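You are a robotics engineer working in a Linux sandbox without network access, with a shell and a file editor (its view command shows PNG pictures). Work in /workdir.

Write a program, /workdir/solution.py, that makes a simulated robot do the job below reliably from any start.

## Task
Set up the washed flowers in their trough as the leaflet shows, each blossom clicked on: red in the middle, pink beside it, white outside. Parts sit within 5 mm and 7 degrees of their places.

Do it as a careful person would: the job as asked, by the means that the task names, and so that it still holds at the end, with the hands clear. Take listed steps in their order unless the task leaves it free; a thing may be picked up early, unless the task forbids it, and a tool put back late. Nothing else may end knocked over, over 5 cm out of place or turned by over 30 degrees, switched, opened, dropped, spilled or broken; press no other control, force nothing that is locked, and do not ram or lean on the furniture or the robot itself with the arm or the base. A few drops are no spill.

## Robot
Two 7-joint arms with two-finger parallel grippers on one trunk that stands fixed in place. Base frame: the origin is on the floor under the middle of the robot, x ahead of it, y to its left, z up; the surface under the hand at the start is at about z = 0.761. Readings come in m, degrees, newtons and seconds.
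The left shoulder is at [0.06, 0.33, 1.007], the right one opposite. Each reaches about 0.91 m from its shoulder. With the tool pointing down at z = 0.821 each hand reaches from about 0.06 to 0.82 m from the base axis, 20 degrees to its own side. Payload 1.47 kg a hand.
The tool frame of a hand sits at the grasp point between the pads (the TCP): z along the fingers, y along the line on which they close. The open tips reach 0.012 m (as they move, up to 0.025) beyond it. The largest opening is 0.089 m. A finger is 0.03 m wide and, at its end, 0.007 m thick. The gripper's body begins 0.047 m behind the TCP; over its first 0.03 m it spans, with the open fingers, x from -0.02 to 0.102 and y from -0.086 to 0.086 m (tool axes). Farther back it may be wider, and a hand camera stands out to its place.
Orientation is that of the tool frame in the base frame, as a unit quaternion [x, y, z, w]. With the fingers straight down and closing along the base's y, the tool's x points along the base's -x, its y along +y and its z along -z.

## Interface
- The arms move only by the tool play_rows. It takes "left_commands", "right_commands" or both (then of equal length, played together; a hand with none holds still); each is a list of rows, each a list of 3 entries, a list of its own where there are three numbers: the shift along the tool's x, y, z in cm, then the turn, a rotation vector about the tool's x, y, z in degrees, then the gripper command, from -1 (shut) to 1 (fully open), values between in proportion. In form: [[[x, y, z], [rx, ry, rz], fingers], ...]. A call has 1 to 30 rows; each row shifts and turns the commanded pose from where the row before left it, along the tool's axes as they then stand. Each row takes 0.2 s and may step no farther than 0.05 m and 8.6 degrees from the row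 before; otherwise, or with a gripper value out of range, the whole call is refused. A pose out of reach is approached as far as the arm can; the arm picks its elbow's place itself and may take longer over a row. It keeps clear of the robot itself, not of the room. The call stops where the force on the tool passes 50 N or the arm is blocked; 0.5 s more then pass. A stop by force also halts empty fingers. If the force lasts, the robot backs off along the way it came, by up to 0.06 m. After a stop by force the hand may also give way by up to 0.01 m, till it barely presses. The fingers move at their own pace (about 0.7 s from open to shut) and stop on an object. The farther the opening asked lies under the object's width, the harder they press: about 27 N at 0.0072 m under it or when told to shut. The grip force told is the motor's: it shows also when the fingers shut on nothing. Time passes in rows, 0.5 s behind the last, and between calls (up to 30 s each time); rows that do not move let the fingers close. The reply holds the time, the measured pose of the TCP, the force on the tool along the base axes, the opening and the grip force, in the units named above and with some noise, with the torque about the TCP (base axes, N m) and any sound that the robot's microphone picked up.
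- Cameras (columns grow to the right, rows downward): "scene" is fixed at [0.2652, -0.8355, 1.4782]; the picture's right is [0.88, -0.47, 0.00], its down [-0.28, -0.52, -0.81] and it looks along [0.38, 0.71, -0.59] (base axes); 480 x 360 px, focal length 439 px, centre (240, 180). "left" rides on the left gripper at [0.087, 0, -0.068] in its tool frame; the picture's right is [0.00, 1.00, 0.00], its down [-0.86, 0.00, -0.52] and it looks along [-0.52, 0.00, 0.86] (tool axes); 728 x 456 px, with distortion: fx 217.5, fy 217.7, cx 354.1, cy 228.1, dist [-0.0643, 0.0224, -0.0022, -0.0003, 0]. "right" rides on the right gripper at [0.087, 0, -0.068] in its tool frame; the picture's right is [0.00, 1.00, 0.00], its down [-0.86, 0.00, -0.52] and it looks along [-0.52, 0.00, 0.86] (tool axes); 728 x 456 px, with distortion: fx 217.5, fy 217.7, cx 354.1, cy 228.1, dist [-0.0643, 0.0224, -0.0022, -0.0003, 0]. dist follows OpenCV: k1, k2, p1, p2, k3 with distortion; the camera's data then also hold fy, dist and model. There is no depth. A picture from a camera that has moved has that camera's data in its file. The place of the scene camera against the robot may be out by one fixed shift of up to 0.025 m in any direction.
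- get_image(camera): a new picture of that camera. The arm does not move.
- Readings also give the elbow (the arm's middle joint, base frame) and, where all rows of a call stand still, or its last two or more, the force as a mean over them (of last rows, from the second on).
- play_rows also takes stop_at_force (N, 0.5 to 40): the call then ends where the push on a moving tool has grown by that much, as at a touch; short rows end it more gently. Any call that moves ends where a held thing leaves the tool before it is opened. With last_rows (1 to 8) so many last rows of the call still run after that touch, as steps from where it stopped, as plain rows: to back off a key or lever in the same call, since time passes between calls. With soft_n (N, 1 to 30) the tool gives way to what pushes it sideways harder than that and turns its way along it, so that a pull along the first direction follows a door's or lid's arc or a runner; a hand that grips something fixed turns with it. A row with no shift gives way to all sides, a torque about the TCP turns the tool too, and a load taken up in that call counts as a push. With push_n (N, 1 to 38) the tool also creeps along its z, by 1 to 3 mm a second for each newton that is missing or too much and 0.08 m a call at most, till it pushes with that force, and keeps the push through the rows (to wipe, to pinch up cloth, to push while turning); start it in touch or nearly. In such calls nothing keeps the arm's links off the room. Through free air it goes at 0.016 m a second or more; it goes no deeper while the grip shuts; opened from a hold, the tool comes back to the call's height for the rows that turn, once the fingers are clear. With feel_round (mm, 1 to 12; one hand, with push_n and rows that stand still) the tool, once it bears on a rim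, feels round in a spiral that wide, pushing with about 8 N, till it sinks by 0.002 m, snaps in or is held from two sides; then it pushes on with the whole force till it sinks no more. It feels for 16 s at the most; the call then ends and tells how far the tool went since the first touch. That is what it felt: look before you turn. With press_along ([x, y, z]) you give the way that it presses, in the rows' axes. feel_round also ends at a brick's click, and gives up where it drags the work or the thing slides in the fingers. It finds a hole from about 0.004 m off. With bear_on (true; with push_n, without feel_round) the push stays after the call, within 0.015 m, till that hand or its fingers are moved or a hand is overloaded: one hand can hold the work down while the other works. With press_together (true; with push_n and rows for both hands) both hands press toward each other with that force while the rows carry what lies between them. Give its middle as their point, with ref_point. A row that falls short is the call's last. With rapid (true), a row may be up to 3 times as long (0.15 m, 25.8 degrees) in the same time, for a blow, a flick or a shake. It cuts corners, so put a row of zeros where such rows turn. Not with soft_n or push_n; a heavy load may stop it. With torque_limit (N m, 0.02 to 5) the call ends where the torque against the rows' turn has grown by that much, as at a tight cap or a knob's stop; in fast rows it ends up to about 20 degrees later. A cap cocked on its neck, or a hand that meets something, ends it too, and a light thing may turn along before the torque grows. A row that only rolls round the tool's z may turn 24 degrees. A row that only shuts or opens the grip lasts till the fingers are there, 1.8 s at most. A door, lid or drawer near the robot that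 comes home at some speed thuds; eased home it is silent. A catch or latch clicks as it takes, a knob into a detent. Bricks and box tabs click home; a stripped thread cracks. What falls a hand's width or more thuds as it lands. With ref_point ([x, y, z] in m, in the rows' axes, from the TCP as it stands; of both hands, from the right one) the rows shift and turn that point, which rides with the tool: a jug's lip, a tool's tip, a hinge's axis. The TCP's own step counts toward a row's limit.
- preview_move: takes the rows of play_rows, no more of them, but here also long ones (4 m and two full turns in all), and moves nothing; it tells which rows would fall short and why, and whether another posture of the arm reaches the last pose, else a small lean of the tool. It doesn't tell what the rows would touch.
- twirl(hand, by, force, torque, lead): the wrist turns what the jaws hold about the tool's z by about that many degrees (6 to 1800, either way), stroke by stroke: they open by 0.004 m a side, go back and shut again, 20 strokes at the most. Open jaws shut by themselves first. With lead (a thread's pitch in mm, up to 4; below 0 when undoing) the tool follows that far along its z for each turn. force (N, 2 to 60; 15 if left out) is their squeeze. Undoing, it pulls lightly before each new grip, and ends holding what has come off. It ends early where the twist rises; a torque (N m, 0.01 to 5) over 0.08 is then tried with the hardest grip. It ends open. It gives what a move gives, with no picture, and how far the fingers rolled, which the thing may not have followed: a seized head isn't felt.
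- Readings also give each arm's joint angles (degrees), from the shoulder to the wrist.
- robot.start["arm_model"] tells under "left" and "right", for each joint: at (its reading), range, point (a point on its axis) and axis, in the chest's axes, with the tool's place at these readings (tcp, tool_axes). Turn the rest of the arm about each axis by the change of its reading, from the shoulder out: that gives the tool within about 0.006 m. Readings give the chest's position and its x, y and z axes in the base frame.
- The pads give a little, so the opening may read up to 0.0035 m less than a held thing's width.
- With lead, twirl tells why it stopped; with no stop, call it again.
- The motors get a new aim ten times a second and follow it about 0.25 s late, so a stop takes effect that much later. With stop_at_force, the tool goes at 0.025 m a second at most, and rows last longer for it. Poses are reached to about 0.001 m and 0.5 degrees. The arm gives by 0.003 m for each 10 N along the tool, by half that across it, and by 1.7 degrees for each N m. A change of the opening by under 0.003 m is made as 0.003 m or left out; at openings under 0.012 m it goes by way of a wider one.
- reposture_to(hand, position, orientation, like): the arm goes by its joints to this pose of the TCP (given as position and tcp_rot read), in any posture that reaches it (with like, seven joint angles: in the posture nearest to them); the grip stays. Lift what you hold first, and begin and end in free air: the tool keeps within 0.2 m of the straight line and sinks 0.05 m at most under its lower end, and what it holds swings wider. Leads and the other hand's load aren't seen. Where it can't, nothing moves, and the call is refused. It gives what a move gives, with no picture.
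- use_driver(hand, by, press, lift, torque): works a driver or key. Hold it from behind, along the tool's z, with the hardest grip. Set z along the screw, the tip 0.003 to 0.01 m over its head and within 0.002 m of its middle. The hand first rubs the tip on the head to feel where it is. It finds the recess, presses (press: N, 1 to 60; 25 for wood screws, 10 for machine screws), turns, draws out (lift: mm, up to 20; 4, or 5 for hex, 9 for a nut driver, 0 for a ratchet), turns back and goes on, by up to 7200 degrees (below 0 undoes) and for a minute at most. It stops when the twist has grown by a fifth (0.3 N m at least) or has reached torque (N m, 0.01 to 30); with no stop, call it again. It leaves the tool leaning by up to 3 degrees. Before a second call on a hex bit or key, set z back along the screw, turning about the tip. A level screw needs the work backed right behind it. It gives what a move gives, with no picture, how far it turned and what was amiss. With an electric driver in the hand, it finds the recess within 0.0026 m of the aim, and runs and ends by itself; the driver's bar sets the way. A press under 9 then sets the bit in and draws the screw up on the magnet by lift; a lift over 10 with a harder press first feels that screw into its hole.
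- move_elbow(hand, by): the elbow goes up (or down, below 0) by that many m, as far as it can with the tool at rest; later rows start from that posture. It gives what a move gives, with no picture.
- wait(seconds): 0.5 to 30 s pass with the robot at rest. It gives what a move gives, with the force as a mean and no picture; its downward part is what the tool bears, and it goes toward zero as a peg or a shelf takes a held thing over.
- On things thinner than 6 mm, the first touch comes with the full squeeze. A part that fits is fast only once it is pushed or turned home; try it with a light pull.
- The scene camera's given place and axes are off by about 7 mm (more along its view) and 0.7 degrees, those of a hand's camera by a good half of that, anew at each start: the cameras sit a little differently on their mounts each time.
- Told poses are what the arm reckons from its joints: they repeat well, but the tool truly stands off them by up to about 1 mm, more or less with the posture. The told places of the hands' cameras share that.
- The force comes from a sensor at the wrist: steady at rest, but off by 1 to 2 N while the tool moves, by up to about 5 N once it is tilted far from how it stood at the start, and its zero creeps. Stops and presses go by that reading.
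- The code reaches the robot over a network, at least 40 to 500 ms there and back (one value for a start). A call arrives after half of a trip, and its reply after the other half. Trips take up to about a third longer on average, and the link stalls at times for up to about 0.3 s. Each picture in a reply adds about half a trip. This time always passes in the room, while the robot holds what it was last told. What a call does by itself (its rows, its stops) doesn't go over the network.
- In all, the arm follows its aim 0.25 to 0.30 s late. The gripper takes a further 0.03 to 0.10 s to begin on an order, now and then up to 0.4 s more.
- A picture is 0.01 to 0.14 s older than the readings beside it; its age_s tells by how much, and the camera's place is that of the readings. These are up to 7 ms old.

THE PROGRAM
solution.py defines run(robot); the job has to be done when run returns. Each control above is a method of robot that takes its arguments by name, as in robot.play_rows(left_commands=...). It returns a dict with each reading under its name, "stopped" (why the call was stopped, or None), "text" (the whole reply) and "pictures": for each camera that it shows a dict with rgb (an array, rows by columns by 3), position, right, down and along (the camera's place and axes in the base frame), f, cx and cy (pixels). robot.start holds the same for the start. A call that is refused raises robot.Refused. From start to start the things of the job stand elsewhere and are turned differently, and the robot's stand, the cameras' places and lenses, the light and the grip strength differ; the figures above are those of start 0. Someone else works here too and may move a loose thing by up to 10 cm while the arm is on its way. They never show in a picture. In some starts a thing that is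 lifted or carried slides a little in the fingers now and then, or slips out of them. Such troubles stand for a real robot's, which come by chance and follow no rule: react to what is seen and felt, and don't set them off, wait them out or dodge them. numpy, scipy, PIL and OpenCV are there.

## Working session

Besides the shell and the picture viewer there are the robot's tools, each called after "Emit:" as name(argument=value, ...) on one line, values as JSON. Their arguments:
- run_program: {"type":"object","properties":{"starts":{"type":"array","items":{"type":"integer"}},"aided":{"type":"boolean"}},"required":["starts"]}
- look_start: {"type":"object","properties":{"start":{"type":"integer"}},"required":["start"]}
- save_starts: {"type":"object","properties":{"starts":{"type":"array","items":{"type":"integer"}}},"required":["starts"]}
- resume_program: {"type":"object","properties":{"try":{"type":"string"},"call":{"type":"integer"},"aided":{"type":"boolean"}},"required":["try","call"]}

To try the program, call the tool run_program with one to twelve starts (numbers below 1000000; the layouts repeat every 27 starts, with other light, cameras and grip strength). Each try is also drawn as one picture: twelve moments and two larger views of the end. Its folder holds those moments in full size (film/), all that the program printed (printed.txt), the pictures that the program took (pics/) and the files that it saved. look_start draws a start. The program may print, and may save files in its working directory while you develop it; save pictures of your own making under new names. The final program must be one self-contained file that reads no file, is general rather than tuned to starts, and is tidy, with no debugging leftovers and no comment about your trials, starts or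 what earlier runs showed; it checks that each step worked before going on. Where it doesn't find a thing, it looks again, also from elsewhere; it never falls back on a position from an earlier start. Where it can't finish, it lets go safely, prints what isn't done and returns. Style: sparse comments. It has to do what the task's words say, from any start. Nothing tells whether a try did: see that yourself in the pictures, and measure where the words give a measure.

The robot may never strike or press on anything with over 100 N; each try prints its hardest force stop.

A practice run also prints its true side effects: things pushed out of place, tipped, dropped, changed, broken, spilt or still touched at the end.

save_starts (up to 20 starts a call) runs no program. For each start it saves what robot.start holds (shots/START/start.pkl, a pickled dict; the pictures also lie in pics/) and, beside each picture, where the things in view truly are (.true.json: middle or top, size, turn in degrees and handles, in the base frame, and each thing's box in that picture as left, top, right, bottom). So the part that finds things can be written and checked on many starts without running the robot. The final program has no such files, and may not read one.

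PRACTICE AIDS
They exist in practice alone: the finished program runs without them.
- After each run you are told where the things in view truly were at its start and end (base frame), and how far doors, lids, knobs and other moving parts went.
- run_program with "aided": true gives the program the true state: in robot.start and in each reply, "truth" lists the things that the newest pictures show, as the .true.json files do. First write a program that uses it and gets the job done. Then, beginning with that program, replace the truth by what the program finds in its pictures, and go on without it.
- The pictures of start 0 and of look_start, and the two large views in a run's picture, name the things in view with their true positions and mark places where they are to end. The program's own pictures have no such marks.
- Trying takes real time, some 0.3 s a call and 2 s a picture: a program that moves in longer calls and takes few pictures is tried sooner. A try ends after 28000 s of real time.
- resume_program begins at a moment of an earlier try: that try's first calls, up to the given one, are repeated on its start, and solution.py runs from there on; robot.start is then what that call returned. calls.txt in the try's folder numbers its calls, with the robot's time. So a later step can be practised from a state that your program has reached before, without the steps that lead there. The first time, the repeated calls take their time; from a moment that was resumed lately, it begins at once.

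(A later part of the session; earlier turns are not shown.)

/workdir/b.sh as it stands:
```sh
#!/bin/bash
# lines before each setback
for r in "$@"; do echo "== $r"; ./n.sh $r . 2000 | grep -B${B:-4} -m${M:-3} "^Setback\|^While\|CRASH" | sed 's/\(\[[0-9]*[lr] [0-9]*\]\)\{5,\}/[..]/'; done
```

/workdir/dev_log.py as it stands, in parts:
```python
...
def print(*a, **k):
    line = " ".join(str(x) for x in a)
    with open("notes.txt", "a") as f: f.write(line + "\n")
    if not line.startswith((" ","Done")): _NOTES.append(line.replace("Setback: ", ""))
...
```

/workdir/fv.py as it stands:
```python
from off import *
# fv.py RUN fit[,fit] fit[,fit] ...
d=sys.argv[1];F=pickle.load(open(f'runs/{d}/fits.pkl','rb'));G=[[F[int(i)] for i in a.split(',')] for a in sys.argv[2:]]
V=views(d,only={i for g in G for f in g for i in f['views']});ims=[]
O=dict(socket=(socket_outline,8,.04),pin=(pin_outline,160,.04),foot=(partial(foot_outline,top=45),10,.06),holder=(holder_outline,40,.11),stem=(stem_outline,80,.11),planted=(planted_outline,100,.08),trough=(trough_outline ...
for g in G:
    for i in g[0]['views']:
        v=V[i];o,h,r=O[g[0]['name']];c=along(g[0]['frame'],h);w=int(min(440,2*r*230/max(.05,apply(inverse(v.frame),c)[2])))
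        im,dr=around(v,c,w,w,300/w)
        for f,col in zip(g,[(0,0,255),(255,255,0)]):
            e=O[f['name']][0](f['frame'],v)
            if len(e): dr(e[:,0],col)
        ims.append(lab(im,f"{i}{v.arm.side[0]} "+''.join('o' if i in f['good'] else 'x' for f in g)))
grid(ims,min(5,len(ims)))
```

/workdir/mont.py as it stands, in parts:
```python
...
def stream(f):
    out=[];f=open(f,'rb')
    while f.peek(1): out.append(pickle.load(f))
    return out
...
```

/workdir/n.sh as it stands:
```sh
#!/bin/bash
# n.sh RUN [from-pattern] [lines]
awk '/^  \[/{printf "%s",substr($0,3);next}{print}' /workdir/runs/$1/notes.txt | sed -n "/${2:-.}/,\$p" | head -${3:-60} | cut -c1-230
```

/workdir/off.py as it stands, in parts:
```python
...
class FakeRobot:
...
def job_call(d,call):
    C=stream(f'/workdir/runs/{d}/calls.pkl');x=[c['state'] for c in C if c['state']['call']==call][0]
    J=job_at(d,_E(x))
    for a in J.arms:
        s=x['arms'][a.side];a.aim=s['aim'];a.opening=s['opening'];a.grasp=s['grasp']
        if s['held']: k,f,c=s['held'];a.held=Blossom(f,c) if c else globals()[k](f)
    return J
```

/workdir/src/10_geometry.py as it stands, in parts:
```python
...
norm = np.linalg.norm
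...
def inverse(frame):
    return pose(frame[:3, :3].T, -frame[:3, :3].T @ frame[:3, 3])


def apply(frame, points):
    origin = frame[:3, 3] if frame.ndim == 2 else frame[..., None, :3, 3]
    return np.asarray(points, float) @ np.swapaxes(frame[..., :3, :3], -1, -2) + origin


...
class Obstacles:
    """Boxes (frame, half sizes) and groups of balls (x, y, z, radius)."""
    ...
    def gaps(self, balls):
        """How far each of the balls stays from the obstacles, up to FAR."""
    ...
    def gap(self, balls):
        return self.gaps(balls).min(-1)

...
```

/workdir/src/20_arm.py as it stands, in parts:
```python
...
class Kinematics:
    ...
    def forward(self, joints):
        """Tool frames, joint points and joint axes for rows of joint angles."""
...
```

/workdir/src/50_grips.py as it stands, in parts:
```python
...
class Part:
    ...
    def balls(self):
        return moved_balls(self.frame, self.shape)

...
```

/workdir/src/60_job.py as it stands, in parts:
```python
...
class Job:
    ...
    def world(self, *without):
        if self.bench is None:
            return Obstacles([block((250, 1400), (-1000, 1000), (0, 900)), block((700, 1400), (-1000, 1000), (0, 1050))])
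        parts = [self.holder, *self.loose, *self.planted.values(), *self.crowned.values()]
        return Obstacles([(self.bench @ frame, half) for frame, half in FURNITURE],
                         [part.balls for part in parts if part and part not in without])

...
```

Emit:
run_program(starts=[110,112,118,114,117,119,120,121,122,123,125,126], aided=true)

```text
start 110: the program ran to its end; ended at 1292 s after 657 calls; force stops 0; side effects: none; picture: runs/013_start110/film.png
truly, at the start (base frame, m): stem holder middle [0.436, -0.087, 0.802], turned -74.0 degrees; leafy stem middle [0.501, 0.125, 0.777], turned -96.0 degrees; leafy stem middle [0.587, 0.165, 0.777], turned -164.0 degrees; leafy stem middle [0.483, 0.388, 0.769], turned -79.0 degrees; leafy stem middle [0.484, 0.083, 0.777], turned 55.0 degrees; leafy stem middle [0.494, 0.171, 0.777], turned 44.0 degrees; white blossom middle [0.653, -0.235, 0.783], turned 43.0 degrees; pink blossom middle [0.44, -0.245, 0.783], turned -92.0 degrees; red blossom middle [0.592, -0.339, 0.783], turned -88.0 degrees; pink blossom middle [0.585, -0.153, 0.783], turned 47.0 degrees; white blossom middle [0.518, -0.258, 0.783], turned -97.0 degrees; flower board middle [0.535, -0.013, 0.775], turned -88.0 degrees; flower trough middle [0.595, -0.011, 0.786], turned -88.0 degrees
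truly, at the end (base frame, m): stem holder middle [0.595, -0.013, 0.808], turned -88.0 degrees; leafy stem middle [0.594, 0.031, 0.875], turned 86.0 degrees; leafy stem middle [0.598, -0.099, 0.861], turned -97.0 degrees; leafy stem middle [0.592, 0.073, 0.861], turned 13.0 degrees; leafy stem middle [0.597, -0.057, 0.875], turned 58.0 degrees; leafy stem middle [0.596, -0.013, 0.886], turned 65.0 degrees; white blossom middle [0.599, -0.135, 0.943], turned 72.0 degrees; pink blossom middle [0.593, 0.052, 0.962], turned -178.0 degrees; red blossom middle [0.596, -0.013, 0.975], turned -56.0 degrees; pink blossom middle [0.598, -0.078, 0.962], turned 33.0 degrees; white blossom middle [0.59, 0.109, 0.943], turned -5.0 degrees
the holder does not go into the trough. the fingers did not get hold of the stem. x2 The flowers are set up.
real 1580 cpu 153 views 185 MB 241

start 112: the program ran to its end; ended at 911 s after 452 calls; force stops 0; side effects: none; picture: runs/013_start112/film.png
truly, at the start (base frame, m): stem holder middle [0.591, -0.007, 0.806], turned -90.0 degrees; leafy stem middle [0.759, 0.385, 0.773], turned 67.0 degrees; leafy stem middle [0.605, 0.125, 0.781], turned 47.0 degrees; leafy stem middle [0.568, 0.11, 0.785], turned 164.0 degrees; leafy stem middle [0.52, 0.018, 0.776], turned -32.0 degrees; leafy stem middle [0.615, 0.335, 0.781], turned 100.0 degrees; white blossom middle [0.708, -0.256, 0.787], turned -89.0 degrees; pink blossom middle [0.521, -0.277, 0.787], turned 96.0 degrees; red blossom middle [0.729, -0.355, 0.787], turned 7.0 degrees; pink blossom middle [0.641, -0.194, 0.787], turned -59.0 degrees; white blossom middle [0.619, -0.297, 0.787], turned -89.0 degrees; flower board middle [0.641, -0.006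, 0.779], turned -89.0 degrees; flower trough middle [0.701, -0.006, 0.79], turned -89.0 degrees
truly, at the end (base frame, m): stem holder middle [0.701, -0.006, 0.812], turned -89.0 degrees; leafy stem middle [0.7, 0.08, 0.865], turned 59.0 degrees; leafy stem middle [0.701, 0.039, 0.879], turned 106.0 degrees; leafy stem middle [0.702, -0.006, 0.89], turned -10.0 degrees; leafy stem middle [0.702, -0.092, 0.865], turned 58.0 degrees; leafy stem middle [0.702, -0.05, 0.879], turned 75.0 degrees; white blossom middle [0.702, -0.128, 0.947], turned -97.0 degrees; pink blossom middle [0.701, 0.059, 0.966], turned 111.0 degrees; red blossom middle [0.702, -0.007, 0.979], turned 8.0 degrees; pink blossom middle [0.703, -0.07, 0.966], turned 61.0 degrees; white blossom middle [0.7, 0.117, 0.947], turned -73.0 degrees
truly, parts that move: trigger turns from 0 (shut) to 22 (open) degrees: -0 at the start, -0 to -0 on the way, -0 at the end
the fingers did not get hold of the stem. The flowers are set up.
real 1123 cpu 107 views 120 MB 242

start 118: the program ran to its end; ended at 1103 s after 531 calls; force stops 0; side effects: none; picture: runs/013_start118/film.png
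truly, at the start (base frame, m): stem holder middle [0.593, -0.079, 0.801], turned -92.0 degrees; leafy stem middle [0.753, 0.297, 0.772], turned 44.0 degrees; leafy stem middle [0.771, 0.152, 0.773], turned -170.0 degrees; leafy stem middle [0.697, 0.05, 0.776], turned 116.0 degrees; leafy stem middle [0.638, 0.275, 0.773], turned -38.0 degrees; leafy stem middle [0.585, 0.071, 0.776], turned -118.0 degrees; white blossom middle [0.743, -0.325, 0.782], turned 127.0 degrees; pink blossom middle [0.629, -0.299, 0.782], turned 113.0 degrees; red blossom middle [0.701, -0.459, 0.782], turned 79.0 degrees; pink blossom middle [0.709, -0.231, 0.782], turned 94.0 degrees; white blossom middle [0.612, -0.41, 0.782], turned 81.0 degrees; flower board middle [0.643, -0.081, 0.774], turned -92.0 degrees; flower trough middle [0.703, -0.083, 0.786], turned -92.0 degrees
truly, at the end (base frame, m): stem holder middle [0.701, -0.083, 0.807], turned -92.0 degrees; leafy stem middle [0.703, -0.039, 0.874], turned 51.0 degrees; leafy stem middle [0.698, -0.169, 0.861], turned 67.0 degrees; leafy stem middle [0.699, -0.128, 0.874], turned 80.0 degrees; leafy stem middle [0.706, 0.002, 0.861], turned 56.0 degrees; leafy stem middle [0.701, -0.083, 0.885], turned 32.0 degrees; white blossom middle [0.697, -0.206, 0.942], turned 127.0 degrees; pink blossom middle [0.704, -0.019, 0.961], turned -159.0 degrees; red blossom middle [0.701, -0.083, 0.974], turned 122.0 degrees; pink blossom middle [0.698, -0.148, 0.961], turned 109.0 degrees; white blossom middle [0.708, 0.039, 0.942], turned 96.0 degrees
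the white blossom is not where it was seen. the blossom does not click on. The flowers are set up.
real 1460 cpu 120 views 146 MB 242

start 114: the program ran to its end; ended at 863 s after 442 calls; force stops 0; side effects: none; picture: runs/013_start114/film.png
truly, at the start (base frame, m): stem holder middle [0.497, 0.059, 0.801], turned 86.0 degrees; leafy stem middle [0.643, 0.198, 0.776], turned -144.0 degrees; leafy stem middle [0.513, 0.249, 0.775], turned -113.0 degrees; leafy stem middle [0.731, 0.254, 0.77], turned -65.0 degrees; leafy stem middle [0.627, 0.256, 0.794], turned -63.0 degrees; leafy stem middle [0.54, 0.35, 0.776], turned -17.0 degrees; white blossom middle [0.566, -0.133, 0.782], turned 36.0 degrees; pink blossom middle [0.463, -0.121, 0.782], turned 9.0 degrees; red blossom middle [0.577, -0.295, 0.782], turned -136.0 degrees; pink blossom middle [0.643, -0.073, 0.782], turned 95.0 degrees; white blossom middle [0.465, -0.244, 0.782], turned 122.0 degrees; flower trough middle [0.64, 0.06, 0.785], turned -93.0 degrees; flower board middle [0.58, 0.062, 0.774], turned -93.0 degrees
truly, at the end (base frame, m): stem holder middle [0.638, 0.058, 0.807], turned -92.0 degrees; leafy stem middle [0.635, -0.028, 0.86], turned 25.0 degrees; leafy stem middle [0.637, 0.013, 0.874], turned 84.0 degrees; leafy stem middle [0.638, 0.058, 0.885], turned 50.0 degrees; leafy stem middle [0.642, 0.144, 0.86], turned 46.0 degrees; leafy stem middle [0.64, 0.102, 0.874], turned 95.0 degrees; white blossom middle [0.643, 0.18, 0.942], turned 46.0 degrees; pink blossom middle [0.64, 0.122, 0.961], turned 12.0 degrees; red blossom middle [0.638, 0.058, 0.974], turned -137.0 degrees; pink blossom middle [0.637, -0.006, 0.961], turned 103.0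 degrees; white blossom middle [0.634, -0.065, 0.942], turned 140.0 degrees; flower leaflet middle [0.816, -0.322, 0.888], turned -90.0 degrees; flower board middle [0.58, 0.062, 0.774], turned -93.0 degrees
the stem is not where it was seen. The flowers are set up.
real 1060 cpu 101 views 114 MB 244

start 117: the program ran to its end; ended at 772 s after 415 calls; force stops 0; side effects: none; picture: runs/013_start117/film.png
truly, at the start (base frame, m): stem holder middle [0.443, 0.064, 0.813], turned -89.0 degrees; leafy stem middle [0.6, 0.308, 0.784], turned -152.0 degrees; leafy stem middle [0.527, 0.076, 0.788], turned -9.0 degrees; leafy stem middle [0.514, 0.34, 0.785], turned -2.0 degrees; leafy stem middle [0.614, 0.119, 0.785], turned -77.0 degrees; leafy stem middle [0.409, 0.212, 0.788], turned 174.0 degrees; white blossom middle [0.59, -0.254, 0.794], turned 69.0 degrees; pink blossom middle [0.51, -0.221, 0.794], turned -96.0 degrees; red blossom middle [0.605, -0.395, 0.794], turned -133.0 degrees; pink blossom middle [0.614, -0.174, 0.794], turned 100.0 degrees; white blossom middle [0.459, -0.392, 0.794], turned -66.0 degrees; flower board middle [0.523, -0.044, 0.786], turned -84.0 degrees; flower trough middle [0.583, -0.038, 0.798], turned -84.0 degrees; flower leaflet middle [0.825, -0.376, 0.9], turned -77.0 degrees
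truly, at the end (base frame, m): stem holder middle [0.581, -0.037, 0.819], turned -84.0 degrees; leafy stem middle [0.572, 0.049, 0.873], turned 108.0 degrees; leafy stem middle [0.586, -0.081, 0.886], turned 33.0 degrees; leafy stem middle [0.581, -0.036, 0.897], turned -33.0 degrees; leafy stem middle [0.591, -0.122, 0.873], turned 77.0 degrees; leafy stem middle [0.577, 0.007, 0.886], turned 86.0 degrees; white blossom middle [0.568, 0.085, 0.954], turned 14.0 degrees; pink blossom middle [0.575, 0.027, 0.973], turned 166.0 degrees; red blossom middle [0.581, -0.036, 0.986], turned -97.0 degrees; pink blossom middle [0.589, -0.101, 0.973], turned 62.0 degrees; white blossom middle [0.595, -0.158, 0.954], turned -56.0 degrees; tall wardrobe door middle [0.5, 0.814, 1.028], turned to 0.0 degrees (shut 0.0, open 100.0); flower leaflet middle [0.825, -0.376, 0.9], turned -77.0 degrees
truly, parts that move: tall wardrobe door turns from 0 (shut) to 100 (open) degrees: 0 at the start, 0 to 0 on the way, 0 at the end
The flowers are set up.
real 978 cpu 104 views 100 MB 241

start 119: the program ran to its end; ended at 1993 s after 908 calls; force stops 0; side effects: none; picture: runs/013_start119/film.png
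truly, at the start (base frame, m): stem holder middle [0.601, -0.017, 0.798], turned 133.0 degrees; leafy stem middle [0.757, 0.373, 0.768], turned 32.0 degrees; leafy stem middle [0.652, 0.192, 0.773], turned -179.0 degrees; leafy stem middle [0.501, 0.332, 0.771], turned 160.0 degrees; leafy stem middle [0.556, 0.418, 0.77], turned 6.0 degrees; leafy stem middle [0.593, 0.273, 0.773], turned 5.0 degrees; white blossom middle [0.734, -0.186, 0.779], turned -84.0 degrees; pink blossom middle [0.55, -0.169, 0.779], turned 111.0 degrees; red blossom middle [0.746, -0.29, 0.779], turned 111.0 degrees; pink blossom middle [0.726, -0.106, 0.779], turned -84.0 degrees; white blossom middle [0.6, -0.284, 0.779], turned -44.0 degrees
truly, at the end (base frame, m): stem holder middle [0.703, 0.063, 0.804], turned 96.0 degrees; leafy stem middle [0.694, 0.148, 0.858], turned -7.0 degrees; leafy stem middle [0.698, 0.107, 0.872], turned 104.0 degrees; leafy stem middle [0.707, 0.018, 0.872], turned 39.0 degrees; leafy stem middle [0.702, 0.063, 0.882], turned -17.0 degrees; leafy stem middle [0.711, -0.023, 0.858], turned 66.0 degrees; white blossom middle [0.715, -0.059, 0.939], turned -53.0 degrees; pink blossom middle [0.696, 0.127, 0.959], turned 133.0 degrees; red blossom middle [0.702, 0.063, 0.972], turned 139.0 degrees; pink blossom middle [0.709, -0.002, 0.959], turned -93.0 degrees; white blossom middle [0.69, 0.184, 0.939], turned -8.0 degrees
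the holder does not go into the trough. x2 the stem and its seat were not seen clearly. the red blossom and its seat were not seen clearly. the white blossom and its seat were not seen clearly. The flowers are set up.
real 2331 cpu 215 views 261 MB 254

start 120: the program ran to its end; ended at 1457 s after 715 calls; force stops 1, the hardest at 111 N; side effects: none; picture: runs/013_start120/film.png
truly, at the start (base frame, m): stem holder middle [0.458, -0.078, 0.798], turned 92.0 degrees; leafy stem middle [0.607, 0.174, 0.777], turned 118.0 degrees; leafy stem middle [0.635, 0.177, 0.773], turned 97.0 degrees; leafy stem middle [0.57, 0.461, 0.764], turned 77.0 degrees; leafy stem middle [0.619, 0.245, 0.772], turned -26.0 degrees; leafy stem middle [0.539, 0.312, 0.772], turned 142.0 degrees; white blossom middle [0.61, -0.223, 0.779], turned -96.0 degrees; pink blossom middle [0.42, -0.225, 0.779], turned 125.0 degrees; red blossom middle [0.573, -0.34, 0.779], turned -99.0 degrees; pink blossom middle [0.595, -0.16, 0.779], turned 79.0 degrees; white blossom middle [0.534, -0.255, 0.779], turned -178.0 degrees; flower board middle [0.574, 0.033, 0.771], turned -96.0 degrees; flower trough middle [0.634, 0.026, 0.782], turned -96.0 degrees
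truly, at the end (base frame, m): stem holder middle [0.633, 0.029, 0.804], turned 83.0 degrees; leafy stem middle [0.628, -0.015, 0.871], turned -53.0 degrees; leafy stem middle [0.623, -0.057, 0.857], turned 52.0 degrees; leafy stem middle [0.633, 0.028, 0.882], turned -125.0 degrees; leafy stem middle [0.643, 0.114, 0.857], turned 123.0 degrees; leafy stem middle [0.638, 0.073, 0.871], turned 91.0 degrees; white blossom middle [0.619, -0.093, 0.939], turned -151.0 degrees; pink blossom middle [0.639, 0.093, 0.958], turned 164.0 degrees; red blossom middle [0.633, 0.028, 0.971], turned -53.0 degrees; pink blossom middle [0.625, -0.035, 0.958], turned 99.0 degrees; white blossom middle [0.648, 0.15, 0.938], turned -172.0 degrees; flower leaflet middle [0.807, -0.365, 0.884], turned -97.0 degrees
truly, parts that move: tall wardrobe door turns from 0 (shut) to 100 (open) degrees: 0 at the start, 0 to 0 on the way, 0 at the end
the stem is not where it was seen. the stem slipped out of the fingers. a move was stopped (stopped (left hand): the force on the tool passed its limit at 111 N (the readings are from after the stop); the commanded pose is now the measured one). a move was refused (it found no way there; nothing moved). x3 The flowers are set up.
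real 1824 cpu 192 views 186 MB 242

start 121: the program ran to its end; ended at 837 s after 410 calls; force stops 0; side effects: none; picture: runs/013_start121/film.png
truly, at the start (base frame, m): stem holder middle [0.472, 0.041, 0.814], turned 123.0 degrees; leafy stem middle [0.433, 0.474, 0.788], turned 128.0 degrees; leafy stem middle [0.505, 0.474, 0.788], turned -64.0 degrees; leafy stem middle [0.449, 0.434, 0.788], turned 157.0 degrees; leafy stem middle [0.427, 0.353, 0.788], turned 20.0 degrees; leafy stem middle [0.429, 0.208, 0.788], turned -144.0 degrees; white blossom middle [0.601, -0.116, 0.795], turned -85.0 degrees; pink blossom middle [0.453, -0.084, 0.795], turned 178.0 degrees; red blossom middle [0.637, -0.228, 0.795], turned -13.0 degrees; pink blossom middle [0.633, -0.045, 0.795], turned 22.0 degrees; white blossom middle [0.529, -0.188, 0.795], turned -152.0 degrees; flower board middle [0.517, 0.128, 0.787], turned -85.0 degrees; flower trough middle [0.577, 0.133, 0.798], turned -85.0 degrees; flower leaflet middle [0.829, -0.227, 0.9], turned -85.0 degrees
truly, at the end (base frame, m): stem holder middle [0.576, 0.133, 0.82], turned 95.0 degrees; leafy stem middle [0.579, 0.088, 0.887], turned 42.0 degrees; leafy stem middle [0.576, 0.132, 0.898], turned 40.0 degrees; leafy stem middle [0.569, 0.218, 0.873], turned -10.0 degrees; leafy stem middle [0.582, 0.047, 0.873], turned 62.0 degrees; leafy stem middle [0.573, 0.177, 0.887], turned 111.0 degrees; white blossom middle [0.585, 0.011, 0.954], turned -83.0 degrees; pink blossom middle [0.572, 0.197, 0.974], turned -146.0 degrees; red blossom middle [0.576, 0.132, 0.987], turned 22.0 degrees; pink blossom middle [0.58, 0.068, 0.974], turned 7.0 degrees; white blossom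 middle [0.566, 0.255, 0.954], turned -70.0 degrees; flower board middle [0.517, 0.128, 0.787], turned -85.0 degrees; flower trough middle [0.577, 0.132, 0.798], turned -86.0 degrees
truly, parts that move: nozzle turns from 0 (shut) to 90 (open) degrees: 0 at the start, 0 to 0 on the way, 0 at the end
The flowers are set up.
real 1026 cpu 92 views 104 MB 241

start 122: the program ran to its end; ended at 1008 s after 497 calls; force stops 0; side effects: none; picture: runs/013_start122/film.png
truly, at the start (base frame, m): stem holder middle [0.54, 0.068, 0.801], turned -91.0 degrees; leafy stem middle [0.539, 0.317, 0.776], turned -53.0 degrees; leafy stem middle [0.526, 0.238, 0.773], turned -93.0 degrees; leafy stem middle [0.65, 0.185, 0.787], turned -48.0 degrees; leafy stem middle [0.615, 0.466, 0.771], turned -94.0 degrees; leafy stem middle [0.61, 0.257, 0.776], turned 61.0 degrees; white blossom middle [0.746, -0.168, 0.782], turned 12.0 degrees; pink blossom middle [0.609, -0.14, 0.782], turned -88.0 degrees; red blossom middle [0.665, -0.302, 0.782], turned -113.0 degrees; pink blossom middle [0.675, -0.071, 0.782], turned -63.0 degrees; white blossom middle [0.634, -0.219, 0.782], turned -118.0 degrees; flower board middle [0.626, 0.071, 0.774], turned -88.0 degrees
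truly, at the end (base frame, m): stem holder middle [0.685, 0.075, 0.807], turned -87.0 degrees; leafy stem middle [0.687, 0.03, 0.874], turned 56.0 degrees; leafy stem middle [0.69, -0.011, 0.86], turned 53.0 degrees; leafy stem middle [0.683, 0.119, 0.874], turned 138.0 degrees; leafy stem middle [0.685, 0.075, 0.885], turned -165.0 degrees; leafy stem middle [0.681, 0.16, 0.86], turned 103.0 degrees; white blossom middle [0.692, -0.047, 0.942], turned 30.0 degrees; pink blossom middle [0.683, 0.139, 0.961], turned -70.0 degrees; red blossom middle [0.685, 0.075, 0.974], turned -66.0 degrees; pink blossom middle [0.688, 0.01, 0.961], turned -106.0 degrees; white blossom middle [0.679, 0.197, 0.942], turned -135.0 degrees
the stem slipped out of the fingers. the left camera has no clear view. The flowers are set up.
real 1304 cpu 126 views 136 MB 253

start 123: the program ran to its end; ended at 775 s after 451 calls; force stops 0; side effects: none; picture: runs/013_start123/film.png
truly, at the start (base frame, m): stem holder middle [0.602, -0.111, 0.815], turned -93.0 degrees; leafy stem middle [0.817, 0.235, 0.784], turned 39.0 degrees; leafy stem middle [0.574, 0.072, 0.79], turned -55.0 degrees; leafy stem middle [0.813, 0.109, 0.782], turned -155.0 degrees; leafy stem middle [0.628, 0.132, 0.806], turned 49.0 degrees; leafy stem middle [0.588, 0.173, 0.789], turned 123.0 degrees; white blossom middle [0.704, -0.367, 0.796], turned -93.0 degrees; pink blossom middle [0.532, -0.3, 0.796], turned -154.0 degrees; red blossom middle [0.718, -0.476, 0.796], turned -146.0 degrees; pink blossom middle [0.683, -0.251, 0.796], turned 159.0 degrees; white blossom middle [0.543, -0.379, 0.796], turned -25.0 degrees; tall wardrobe door middle [0.762, 0.738, 1.03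], turned to 0.0 degrees (shut 0.0, open 100.0); flower board middle [0.652, -0.114, 0.788], turned -93.0 degrees; flower trough middle [0.712, -0.117, 0.8], turned -93.0 degrees
truly, at the end (base frame, m): stem holder middle [0.711, -0.116, 0.821], turned -93.0 degrees; leafy stem middle [0.706, -0.202, 0.875], turned 19.0 degrees; leafy stem middle [0.711, -0.116, 0.899], turned 33.0 degrees; leafy stem middle [0.715, -0.03, 0.875], turned -147.0 degrees; leafy stem middle [0.713, -0.072, 0.889], turned -40.0 degrees; leafy stem middle [0.709, -0.16, 0.889], turned 70.0 degrees; white blossom middle [0.718, 0.006, 0.956], turned -78.0 degrees; pink blossom middle [0.713, -0.052, 0.976], turned 100.0 degrees; red blossom middle [0.711, -0.116, 0.989], turned -118.0 degrees; pink blossom middle [0.708, -0.18, 0.976], turned 66.0 degrees; white blossom middle [0.705, -0.238, 0.956], turned -70.0 degrees
truly, parts that move: tall wardrobe door turns from 0 (shut) to 100 (open) degrees: 0 at the start, 0 to 0 on the way, 0 at the end
The flowers are set up.
real 985 cpu 107 views 111 MB 235

start 125: the program ran to its end; ended at 1398 s after 621 calls; force stops 0; side effects: none; picture: runs/013_start125/film.png
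truly, at the start (base frame, m): stem holder middle [0.447, -0.032, 0.8], turned -90.0 degrees; leafy stem middle [0.408, 0.294, 0.775], turned -159.0 degrees; leafy stem middle [0.427, 0.174, 0.775], turned -103.0 degrees; leafy stem middle [0.383, 0.011, 0.775], turned -6.0 degrees; leafy stem middle [0.474, 0.108, 0.775], turned 128.0 degrees; leafy stem middle [0.483, 0.165, 0.777], turned 112.0 degrees; white blossom middle [0.562, -0.282, 0.781], turned -90.0 degrees; pink blossom middle [0.446, -0.263, 0.781], turned 66.0 degrees; red blossom middle [0.515, -0.421, 0.773], turned -137.0 degrees; pink blossom middle [0.562, -0.202, 0.781], turned -90.0 degrees; white blossom middle [0.479, -0.344, 0.781], turned -59.0 degrees; flower board middle [0.497, -0.032, 0.773], turned -90.0 degrees; flower trough middle [0.557, -0.032, 0.785], turned -90.0 degrees; microfibre cloth middle [0.789, 0.017, 0.769], its own corners [[0.733, 0.081, 0.763], [0.731, 0.071, 0.769], [0.723, 0.069, 0.774], [0.738, 0.081, 0.78]], 28% lying open; flower leaflet middle [0.746, -0.385, 0.887], turned -89.0 degrees
truly, at the end (base frame, m): stem holder middle [0.556, -0.031, 0.806], turned 90.0 degrees; leafy stem middle [0.556, -0.076, 0.874], turned 98.0 degrees; leafy stem middle [0.556, -0.117, 0.86], turned 6.0 degrees; leafy stem middle [0.556, -0.031, 0.884], turned 101.0 degrees; leafy stem middle [0.556, 0.013, 0.874], turned 106.0 degrees; leafy stem middle [0.556, 0.055, 0.86], turned -58.0 degrees; white blossom middle [0.555, 0.091, 0.941], turned -89.0 degrees; pink blossom middle [0.556, 0.033, 0.96], turned 20.0 degrees; red blossom middle [0.556, -0.031, 0.974], turned -105.0 degrees; pink blossom middle [0.557, -0.096, 0.96], turned -58.0 degrees; white blossom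 middle [0.556, -0.154, 0.941], turned -105.0 degrees; flower leaflet middle [0.746, -0.385, 0.887], turned -89.0 degrees; tall wardrobe door middle [0.562, 0.824, 1.015], turned to 0.0 degrees (shut 0.0, open 100.0)
truly, parts that move: tall wardrobe door turns from 0 (shut) to 100 (open) degrees: 0 at the start, 0 to 0 on the way, 0 at the end
the holder does not go into the trough. x2 the right arm has no clear way. The flowers are set up.
real 1639 cpu 137 views 174 MB 243

start 126: the program ran to its end; ended at 899 s after 422 calls; force stops 0; side effects: none; picture: runs/013_start126/film.png
truly, at the start (base frame, m): stem holder middle [0.633, 0.005, 0.808], turned -89.0 degrees; leafy stem middle [0.556, 0.119, 0.783], turned -18.0 degrees; leafy stem middle [0.657, 0.14, 0.785], turned -177.0 degrees; leafy stem middle [0.614, 0.364, 0.779], turned -162.0 degrees; leafy stem middle [0.529, -0.016, 0.777], turned -64.0 degrees; leafy stem middle [0.59, 0.19, 0.783], turned 22.0 degrees; white blossom middle [0.727, -0.256, 0.789], turned 172.0 degrees; pink blossom middle [0.568, -0.254, 0.789], turned -148.0 degrees; red blossom middle [0.788, -0.335, 0.789], turned 72.0 degrees; pink blossom middle [0.726, -0.149, 0.789], turned -27.0 degrees; white blossom middle [0.649, -0.333, 0.789], turned -148.0 degrees; flower board middle [0.645, -0.001, 0.781], turned -84.0 degrees; flower trough middle [0.704, 0.006, 0.792], turned -84.0 degrees
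truly, at the end (base frame, m): stem holder middle [0.703, 0.006, 0.814], turned -84.0 degrees; leafy stem middle [0.698, 0.05, 0.881], turned 85.0 degrees; leafy stem middle [0.703, 0.006, 0.892], turned 22.0 degrees; leafy stem middle [0.711, -0.08, 0.867], turned 65.0 degrees; leafy stem middle [0.694, 0.092, 0.867], turned 57.0 degrees; leafy stem middle [0.708, -0.038, 0.881], turned 82.0 degrees; white blossom middle [0.714, -0.116, 0.949], turned 161.0 degrees; pink blossom middle [0.697, 0.07, 0.968], turned -107.0 degrees; red blossom middle [0.703, 0.006, 0.981], turned 123.0 degrees; pink blossom middle [0.71, -0.058, 0.968], turned -53.0 degrees; white blossom middle [0.69, 0.128, 0.949], turned -48.0 degrees
truly, parts that move: trigger turns from 0 (shut) to 22 (open) degrees: -0 at the start, -0 to -0 on the way, -0 at the end
The flowers are set up.
real 1148 cpu 119 views 102 MB 246
```

```bash
cd /workdir && B=5 M=6 ./b.sh 013_start120 | cut -c1-170; cat > cl.py <<'E'
from off import *
d=sys.argv[1];t0,t1=map(float,sys.argv[2:4]);f=lambda x:np.round(x).astype(int).tolist()
for c in stream(f'runs/{d}/calls.pkl'):
    s=c['state'];t=s['readings']['clock']
    if t0<=t<=t1 and c['name']!='get_image':
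        a=c['args'];h=a.get('hand') or ('left' if 'left_commands' in a else 'right');r=c.get('reply')
        if r: print(s['call']+1,r['clock'],c['name'][:4],h[0],'at',f(apply(inverse(s['bench']),r[h+'_position'])*1e3),'F',f(r[h+'_contact_force']),r[h+'_width'],(f(r[h+'_joint angles']),f(a['like'])) if 'like' in a else '',str(r['stopped'])[:60] if r['stopped'] else '',r.get('heard',''))
        else: print('REF',h[0],f(a['like']))
E
```

```text
== 013_start120
Done: inner left stem.
  choose stem [28.1 184.5 12.4 -111.8 107.4 21.1] left ASIDE [3.7 2.2 0.5] call 149
[48l 298][49l 300]  fit35 stem [0.5 -0.4 0.4 -0.3 0.2 0.0] 0.74 48,49
[50l 302]  fit36 stem [0.6 -0.4 0.4 -0.3 0.1 0.0] 0.73 48,49,50
[51l 304]  fit37 stem [0.6 -0.4 0.4 -0.2 0.2 0.0] 0.73 48,49,50,51
Setback: the stem is not where it was seen.
--
  stop l 615.6 touch  0.0075
  choose stem [-135.3 -18.9 14.0 -135.2 140.9 22.0] left  [2.2 0.5 0.7] call 308
[92l 628][93l 634]  fit60 stem [5.6 -0.0 -1.7 2.9 -1.8 0.0] 0.76 92,93
[94l 638]  fit61 stem [0.9 0.3 1.3 -0.4 0.5 0.0] 0.89 94
  stop l 644.1 the held thing left the tool  0.0
Setback: the stem slipped out of the fingers.
--
  choose stem [-147.6 -24.1 4.2 -126.2 133.6 21.3] right  [3.8 1.8 0.6] call 360
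[110r 714][111r 717]  fit63 stem [-0.4 -0.5 -0.6 0.2 0.1 -0.0] 0.69 110,111
[112r 724]  fit64 stem [0.5 0.7 1.4 -0.5 0.0 -0.0] 0.96 112
  took right stem 0.0082 tilt 74 tip [4.8 0.0 53.6] call 372
[113r 737]  stop l 743.0 the force on the tool passed its limit at 111 N (the readings are from after the stop)  0.016
Setback: a move was stopped (stopped (left hand): the force on the tool passed its limit at 111 N (the readings are from after the stop); the commanded pose is now the me
--
  refused 484 reposture_to left [82.7 39.2 -1.7 103.5 -81.6 61.5 -37.7]
  refused 484 reposture_to left [81.9 38.0 -1.8 104.8 -85.9 57.4 -88.3]
  refused 485 reposture_to left [81.9 38.0 -1.8 104.8 -85.9 57.4 -88.3]
  refused 485 reposture_to left [81.5 37.7 -1.7 105.2 -87.0 56.4 -101.0]
  refused 485 reposture_to left [81.4 37.6 -1.7 105.3 -87.6 55.9 -107.4]
Setback: a move was refused (it found no way there; nothing moved).
--
  refused 486 reposture_to right [-9.9 -21.8 -0.9 126.5 -0.3 75.3 -140.7]
  refused 487 reposture_to right [-9.9 -21.8 -0.9 126.5 -0.3 75.3 -140.7]
  refused 488 reposture_to right [-9.9 -21.8 -0.9 126.5 -0.3 75.3 -140.7]
  refused 488 reposture_to right [-5.6 -18.4 -1.8 122.5 -1.6 75.3 -140.0]
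  refused 489 reposture_to right [-5.6 -18.4 -1.8 122.5 -1.6 75.3 -140.0]
Setback: a move was refused (it found no way there; nothing moved).
--
  refused 490 reposture_to right [-8.1 -21.8 -2.4 126.5 -0.9 75.3 -140.1]
  refused 491 reposture_to right [-8.1 -21.8 -2.4 126.5 -0.9 75.3 -140.1]
  refused 492 reposture_to right [-8.1 -21.8 -2.4 126.5 -0.9 75.3 -140.1]
  refused 493 reposture_to right [-8.1 -21.8 -2.4 126.5 -0.9 75.3 -140.1]
  refused 494 reposture_to right [-8.1 -21.8 -2.4 126.5 -0.9 75.3 -140.1]
Setback: a move was refused (it found no way there; nothing moved).
```

```bash
cd /workdir && python cl.py 013_start120 730 750; ./n.sh 013_start120 "refused 48" 60 | grep -v refused | head -8 | cut -c1-150; ./n.sh 013_start120 . 999 | grep -B6 -m1 "refused 48" | cut -c1-150; cat > t1.py <<'E'
from off import *
d='013_start120';C=stream(f'runs/{d}/calls.pkl');c=[c for c in C if c.get('reply',{}).get('clock')==743.0][0]
J=job_call(d,c['state']['call']);a=J.left;w=J.world();o=Obstacles(groups=J.right.balls())
for j in np.linspace(a.joints,c['args']['like'],9): print(j.round(),apply(inverse(J.bench),a.kinematics.forward(j)[0][0,:3,3])*1e3,w.gap(a.balls(j))*1e3,o.gap(a.balls(j))*1e3)
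j=np.array(c['reply']['left_joint angles']);print(w.gap(a.balls(j))*1e3,o.gap(a.balls(j))*1e3,c['reply']['right_contact_force'],c['reply']['left_ft_torque'])
b=a.balls(j)[0];i=w.gaps(b).argmin();print(i,len(b),apply(inverse(J.bench),b[i,:3])*1e3,b[i,3])
E
python t1.py
```

```text
373 733.9 repo r at [-117, -87, 113] F [0, 0, 0] 0.0082 ([45, 23, 2, 108, -45, 65, 66], [46, 23, 1, 108, -44, 64, 66])  
374 737.0 repo r at [-16, -91, 139] F [0, 0, 0] 0.0082 ([42, 26, 0, 111, -85, 59, -28], [41, 26, 1, 111, -85, 59, -28])  
376 741.5 repo l at [-189, 238, 123] F [0, 0, 0] 0.0129 ([-34, 3, 38, 128, 6, 58, -132], [-46, 3, 50, 128, 5, 58, -132])  
377 743.0 repo l at [-158, 180, 30] F [-1, 0, 2] 0.016 ([-44, 28, 52, 128, -6, 42, -121], [-48, 36, 57, 128, -9, 34, -119]) stopped (left hand): the force on the tool passed its limit  
378 746.1 repo r at [-107, -80, 113] F [0, 0, 0] 0.0082 ([46, 24, 0, 106, -44, 64, 59], [45, 25, 2, 106, -45, 65, 59])  
379 748.7 repo r at [-110, -10, 36] F [0, 0, 0] 0.0082 ([41, 41, -1, 86, -9, 63, 142], [41, 41, 0, 86, -10, 63, 142])  
380 751.1 play r at [-109, -28, 36] F [-1, -2, 3] 0.0082  stopped in row 8 (right hand): the force on the tool changed 
[145l 990][146l 993][147l 995][148l 997][149l 999][150l 1006][151l 1008][152r 1022][153r 1026][154r 1030][155r 1033][156r 1035][157r 1040][158r 1043][
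  choose pink blossom [-184.5 -269.7 4.4 -184.5 -269.7 31.4] left  [1.8 0.7 0.5] call 534
[160l 1061][161l 1067]  fit80 socket [1.8 -0.0 0.8 0.0 0.0 0.0] 0.51 160,161
[162l 1072]  took left pink blossom 0.0347 tilt 0 tip [0.0 0.0 17.0] call 547
[163r 1091][164r 1096]  fit81 socket [-1.8 0.2 0.1 -0.8 -1.1 -0.0] 0.53 163,164
  fit82 pin [-2.3 -0.4 -0.5 0.0 -0.0 0.0] 0.53 163,164
  stop l 1102.3 touch  0.0452
  lower 3.3
  fit79 pin [1.7 2.7 -1.1 -0.0 0.0 0.0] 0.49 142,143
  stop r 949.1 touch  0.0449
  lower 3.7
  stop r 952.0 sank snap 0.0449
Done: middle red blossom.
  choose pink blossom [-185.6 -271.5 3.4 -185.6 -271.5 30.4] left  [2.4 0.8 0.6] call 480
[144l 965]  refused 484 reposture_to left [84.2 41.5 -1.4 100.9 -72.9 69.9 63.6]
[ -34.    3.   38.  128.    6.   58. -132.] [-188.83  237.83  123.27] [95.46] [111.11]
[ -36.    7.   40.  128.    4.   55. -131.] [-183.47  232.95  102.67] [74.77] [112.35]
[ -38.   11.   43.  128.    2.   52. -129.] [-178.45  225.89   83.64] [55.71] [113.76]
[ -39.   15.   45.  128.    0.   49. -127.] [-173.55  216.76   66.53] [38.64] [114.8]
[ -41.   19.   48.  128.   -2.   46. -125.] [-168.57  205.71   51.69] [23.37] [115.05]
[ -43.   24.   50.  128.   -4.   43. -124.] [-163.3   192.96   39.48] [10.68] [114.17]
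[ -45.   28.   52.  128.   -5.   40. -122.] [-157.53  178.82   30.24] [0.94] [111.08]
[ -47.   32.   55.  128.   -7.   37. -120.] [-151.06  163.68   24.26] [-5.51] [104.54]
[ -48.   36.   57.  128.   -9.   34. -119.] [-143.75  148.01   21.83] [-6.63] [96.53]
[1.02] [110.95] [0.0, 0.1, -0.4] [0.04, 0.05, 0.02]
24 81 [-161.49  188.62    4.52] 0.0035
```

```bash
cd /workdir && cat > t1.py <<'E'
from off import *
D=[];T=[];R=[];G=[]
for d in sorted(glob.glob('runs/01[23]_*')):
    d=d[5:];C=stream(f'runs/{d}/calls.pkl');J=Job(FakeRobot(0))
    for p,c in zip(C,C[1:]):
        if c['name']!='reposture_to': continue
        h=c['args']['hand'];like=np.array(c['args']['like']);j0=np.array(c['state']['readings'][h+'_joint angles'])
        J.left.readings.update(c['state']['readings']);a=getattr(J,h)
        g=Obstacles(groups=a.other.balls()).gap(a.balls(np.linspace(j0,like,8))).min()*1e3
        if 'reply' in c:
            j=np.array(c['reply'][h+'_joint angles']);D.append((abs(j-like).max(),d,c['reply']['clock'],like.round().tolist(),j.round().tolist()));G.append(g)
            if p['name']=='reposture_to' and p['args']['hand']==h: T.append((abs(j-j0).max(),norm(np.subtract(c['reply'][h+'_position'],c['state']['readings'][h+'_position'])),c['reply']['clock']-c['state']['readings']['clock']))
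        else: R.append((d[9:],round(g),round(abs(like-j0).max())))
print(np.percentile([x[0] for x in D],[50,90,99,99.9]),len(D));[print(x) for x in sorted(D)[-5:]]
print(R[:200:2]);print(np.sort(G)[:20])
T=np.array(T);A=np.c_[T[:,:2],np.ones(len(T))];k=np.linalg.lstsq(A,T[:,2])[0];print(k,np.percentile(T[:,2]-A@k,[1,50,90,99,100]))
E
python t1.py; B=7 M=1 ./b.sh 013_start{110,125} | cut -c1-150
```

```text
[ 1.11  4.08 12.13 19.3 ] 4359
(np.float64(19.363900878259745), '013_start125', 70.7, [42.0, 1.0, -1.0, 128.0, -43.0, 76.0, -48.0], [23.0, 1.0, 19.0, 128.0, -43.0, 76.0, -48.0])
(np.float64(21.390480709273824), '013_start125', 833.3, [46.0, -0.0, -1.0, 131.0, -43.0, 75.0, -47.0], [24.0, -0.0, 21.0, 131.0, -43.0, 75.0, -47.0])
(np.float64(23.929759897185296), '012_start23', 282.8, [-10.0, -1.0, -0.0, 130.0, 13.0, 64.0, 18.0], [14.0, -1.0, -24.0, 130.0, 13.0, 64.0, 19.0])
(np.float64(26.17097831056992), '012_start26', 181.7, [41.0, 1.0, -0.0, 148.0, -122.0, 46.0, 85.0], [15.0, 1.0, 26.0, 148.0, -121.0, 47.0, 84.0])
(np.float64(35.2), '013_start119', 1948.5, [2.0, 69.0, 13.0, 3.0, 38.0, 106.0, 18.0], [10.0, 50.0, -20.0, 38.0, 64.0, 101.0, 3.0])
[('26', 200, 64), ('26', 200, 58), ('8', 200, 139), ('110', 104, 231), ('112', 200, 48), ('120', 29, 101), ('120', 32, 25), ('120', 33, 6), ('120', 45, 33), ('120', 44, 9), ('120', 45, 4), ('120', 45, 5), ('120', 45, 5), ('120', 45, 4), ('123', 77, 107), ('126', 200, 157)]
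[ 5.97 20.41 22.45 22.48 23.5  23.97 24.1  24.19 24.53 24.87 24.94 25.51 25.54 25.58 25.85 26.07 26.12 26.31 26.38 26.77]
[0.02 0.55 1.1 ] [-0.39 -0.09  0.5   0.94  2.04]
== 013_start110
  fit29 trough [-2.2 -0.3 3.4 -0.0 0.0 0.3] 0.61 37,38
[39r 173][40l 173]  fit30 holder [0.1 0.5 0.3 -0.4 -0.1 -0.1] 0.59 39,40
  fit31 trough [-0.3 -0.1 0.5 -0.0 0.0 -0.0] 0.52 39,40
  stop r 178.9 touch  0.0153
  lower 31.7
  stop r 180.6 touch  0.0153
  lower 30.7
Setback: the holder does not go into the trough.
== 013_start125
  fit19 trough [-1.2 -1.3 -0.3 -0.0 -0.0 0.0] 0.67 31,32
[33r 179][34l 179]  fit20 holder [-0.2 -0.0 0.7 0.1 0.1 0.3] 0.61 33,34
  fit21 trough [-0.0 -0.8 0.2 -0.0 -0.0 0.1] 0.67 33,34
  stop r 186.7 touch  0.0152
  lower 29.0
  stop r 190.2 touch  0.0152
  lower 18.6
Setback: the holder does not go into the trough.
```

```bash
cd /workdir && for r in 125 110; do ./n.sh 013_start$r "took.*holder" 22 | grep -v stop | cut -c1-120; done; python cl.py 013_start125 125 192 | grep "stopped" | cut -c1-70; python cl.py 013_start110 110 182 | grep stopped| cut -c1-70; python cl.py 013_start119 110 400 | grep stopped| cut -c1-70; python fv.py 013_start125 20,21 18,19
```

```text
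  took right holder 0.0152 tilt 0 tip [0.0 0.0 56.0] call 59
[23r 130][24l 140]  fit10 holder [-0.3 -0.3 -1.4 -2.1 -0.0 0.3] 0.64 23,24
  fit11 trough [-1.1 -0.6 -0.4 0.0 -0.0 0.1] 0.69 23,24
[25r 144][26l 144]  fit12 holder [-0.2 0.6 1.0 0.7 -0.0 0.0] 0.61 25,26
  fit13 trough [0.3 -0.1 -0.0 -0.0 -0.0 -0.2] 0.71 25,26
  lower 33.7
  lower 31.9
[27r 155][28l 158]  fit14 holder [0.7 1.7 -1.2 2.7 0.0 -0.1] 0.64 27,28
  fit15 trough [-1.3 -0.6 0.4 -0.0 -0.0 0.1] 0.69 27,28
[29r 162][30l 162]  fit16 holder [-0.4 0.3 0.6 0.5 0.2 0.0] 0.62 29,30
  fit17 trough [0.4 -0.7 -0.5 0.0 -0.0 -0.1] 0.72 29,30
  lower 31.8
  lower 29.6
[31r 173][32l 176]  fit18 holder [-0.1 0.1 0.5 3.3 0.2 0.2] 0.62 31,32
  fit19 trough [-1.2 -1.3 -0.3 -0.0 -0.0 0.0] 0.67 31,32
[33r 179][34l 179]  fit20 holder [-0.2 -0.0 0.7 0.1 0.1 0.3] 0.61 33,34
  fit21 trough [-0.0 -0.8 0.2 -0.0 -0.0 0.1] 0.67 33,34
  took right holder 0.0153 tilt 0 tip [0.0 0.0 56.0] call 59
[23r 108][24l 119]  fit10 holder [-0.0 0.5 0.7 1.4 0.1 0.1] 0.64 23,24
  fit11 trough [0.8 -2.2 -2.1 -0.0 -0.0 0.2] 0.68 23,24
[25r 122][26l 122]  fit12 holder [0.3 0.9 -0.2 0.2 0.3 0.1] 0.51 25,26
  fit13 trough [-1.9 0.2 2.9 -0.0 0.0 -0.1] 0.60 25,26
[27r 125][28l 125]  fit14 holder [-0.2 -0.6 0.1 0.2 -0.2 0.2] 0.59 27,28
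  fit15 trough [-0.2 0.1 0.3 0.0 0.0 0.0] 0.64 27,28
  lower 16.4
  lower 16.4
[29r 137][30l 139]  fit16 holder [-0.0 0.6 -0.2 -11.7 0.2 -0.7] 0.55 29,30
  fit17 trough [-0.5 0.2 0.5 0.0 -0.0 0.1] 0.75 29x,30
[31l 146]  fit18 holder [0.2 0.8 -0.4 -11.8 0.3 -0.7] 0.50 29,30,31
  fit19 trough [-0.6 0.9 -0.0 -0.0 -0.0 0.2] 0.69 29x,30,31
  fit20 holder [0.3 0.8 -0.6 -11.7 -2.3 0.0] 0.50 30,31
  fit21 trough [-0.9 0.6 0.2 -0.0 -0.0 0.1] 0.82 30,31
[32r 149][33l 149]  fit22 holder [0.3 0.3 -0.7 -1.3 -0.8 -1.0] 0.52 32,33
  fit23 trough [1.9 1.5 -2.9 -0.0 -0.0 -0.1] 0.59 32x,33
[34l 157]  fit24 holder [-0.7 0.7 -0.3 -1.1 -1.9 -0.4] 0.50 32,33,34
  fit25 trough [1.0 -1.1 -1.5 -0.0 -0.0 0.1] 0.64 32,33,34
72 151.2 play r at [-2, 1, 121] F [0, 2, -1] 0.0152  stopped in row 11
73 153.3 play r at [-1, 2, 119] F [0, 2, -1] 0.0152  stopped in row 6 
84 168.8 play r at [-1, 0, 120] F [0, 2, -1] 0.0152  stopped in row 12
85 170.9 play r at [-2, 1, 118] F [0, 2, -1] 0.0152  stopped in row 6 
96 186.7 play r at [-1, -6, 116] F [2, -1, -2] 0.0152  stopped in row 
97 190.2 play r at [-1, -3, 105] F [1, 0, 0] 0.0152  stopped in row 12
77 132.7 play r at [-2, -1, 104] F [0, 1, 0] 0.0153  stopped in row 21
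78 134.3 play r at [-2, -1, 104] F [0, 0, 0] 0.0153  stopped in row 4 
93 161.7 play r at [3, -6, 121] F [0, -1, 0] 0.0153  stopped in row 8 
94 163.1 play r at [2, -6, 122] F [0, -1, 0] 0.0153  stopped in row 3 
109 178.9 play r at [-1, -5, 120] F [0, 1, -1] 0.0153  stopped in row 
110 180.6 play r at [-1, -5, 119] F [0, 0, 0] 0.0153  stopped in row 5
88 184.2 play l at [-1, 6, 126] F [0, 0, 0] 0.0157  stopped in row 9 (
89 185.9 play l at [0, 6, 126] F [0, 0, 0] 0.0157  stopped in row 4 (l
113 229.8 play l at [-1, 6, 124] F [1, 1, 0] 0.0157  stopped in row 10
114 231.5 play l at [0, 6, 123] F [0, 2, 0] 0.0157  stopped in row 4 (
135 266.8 play l at [0, 4, 126] F [0, 0, 0] 0.015  stopped in row 9 (l
136 268.6 play l at [0, 5, 126] F [0, 0, 0] 0.015  stopped in row 4 (l
142 286.7 play l at [-110, -54, 84] F [0, 0, 0] 0.015  stopped in row 
```

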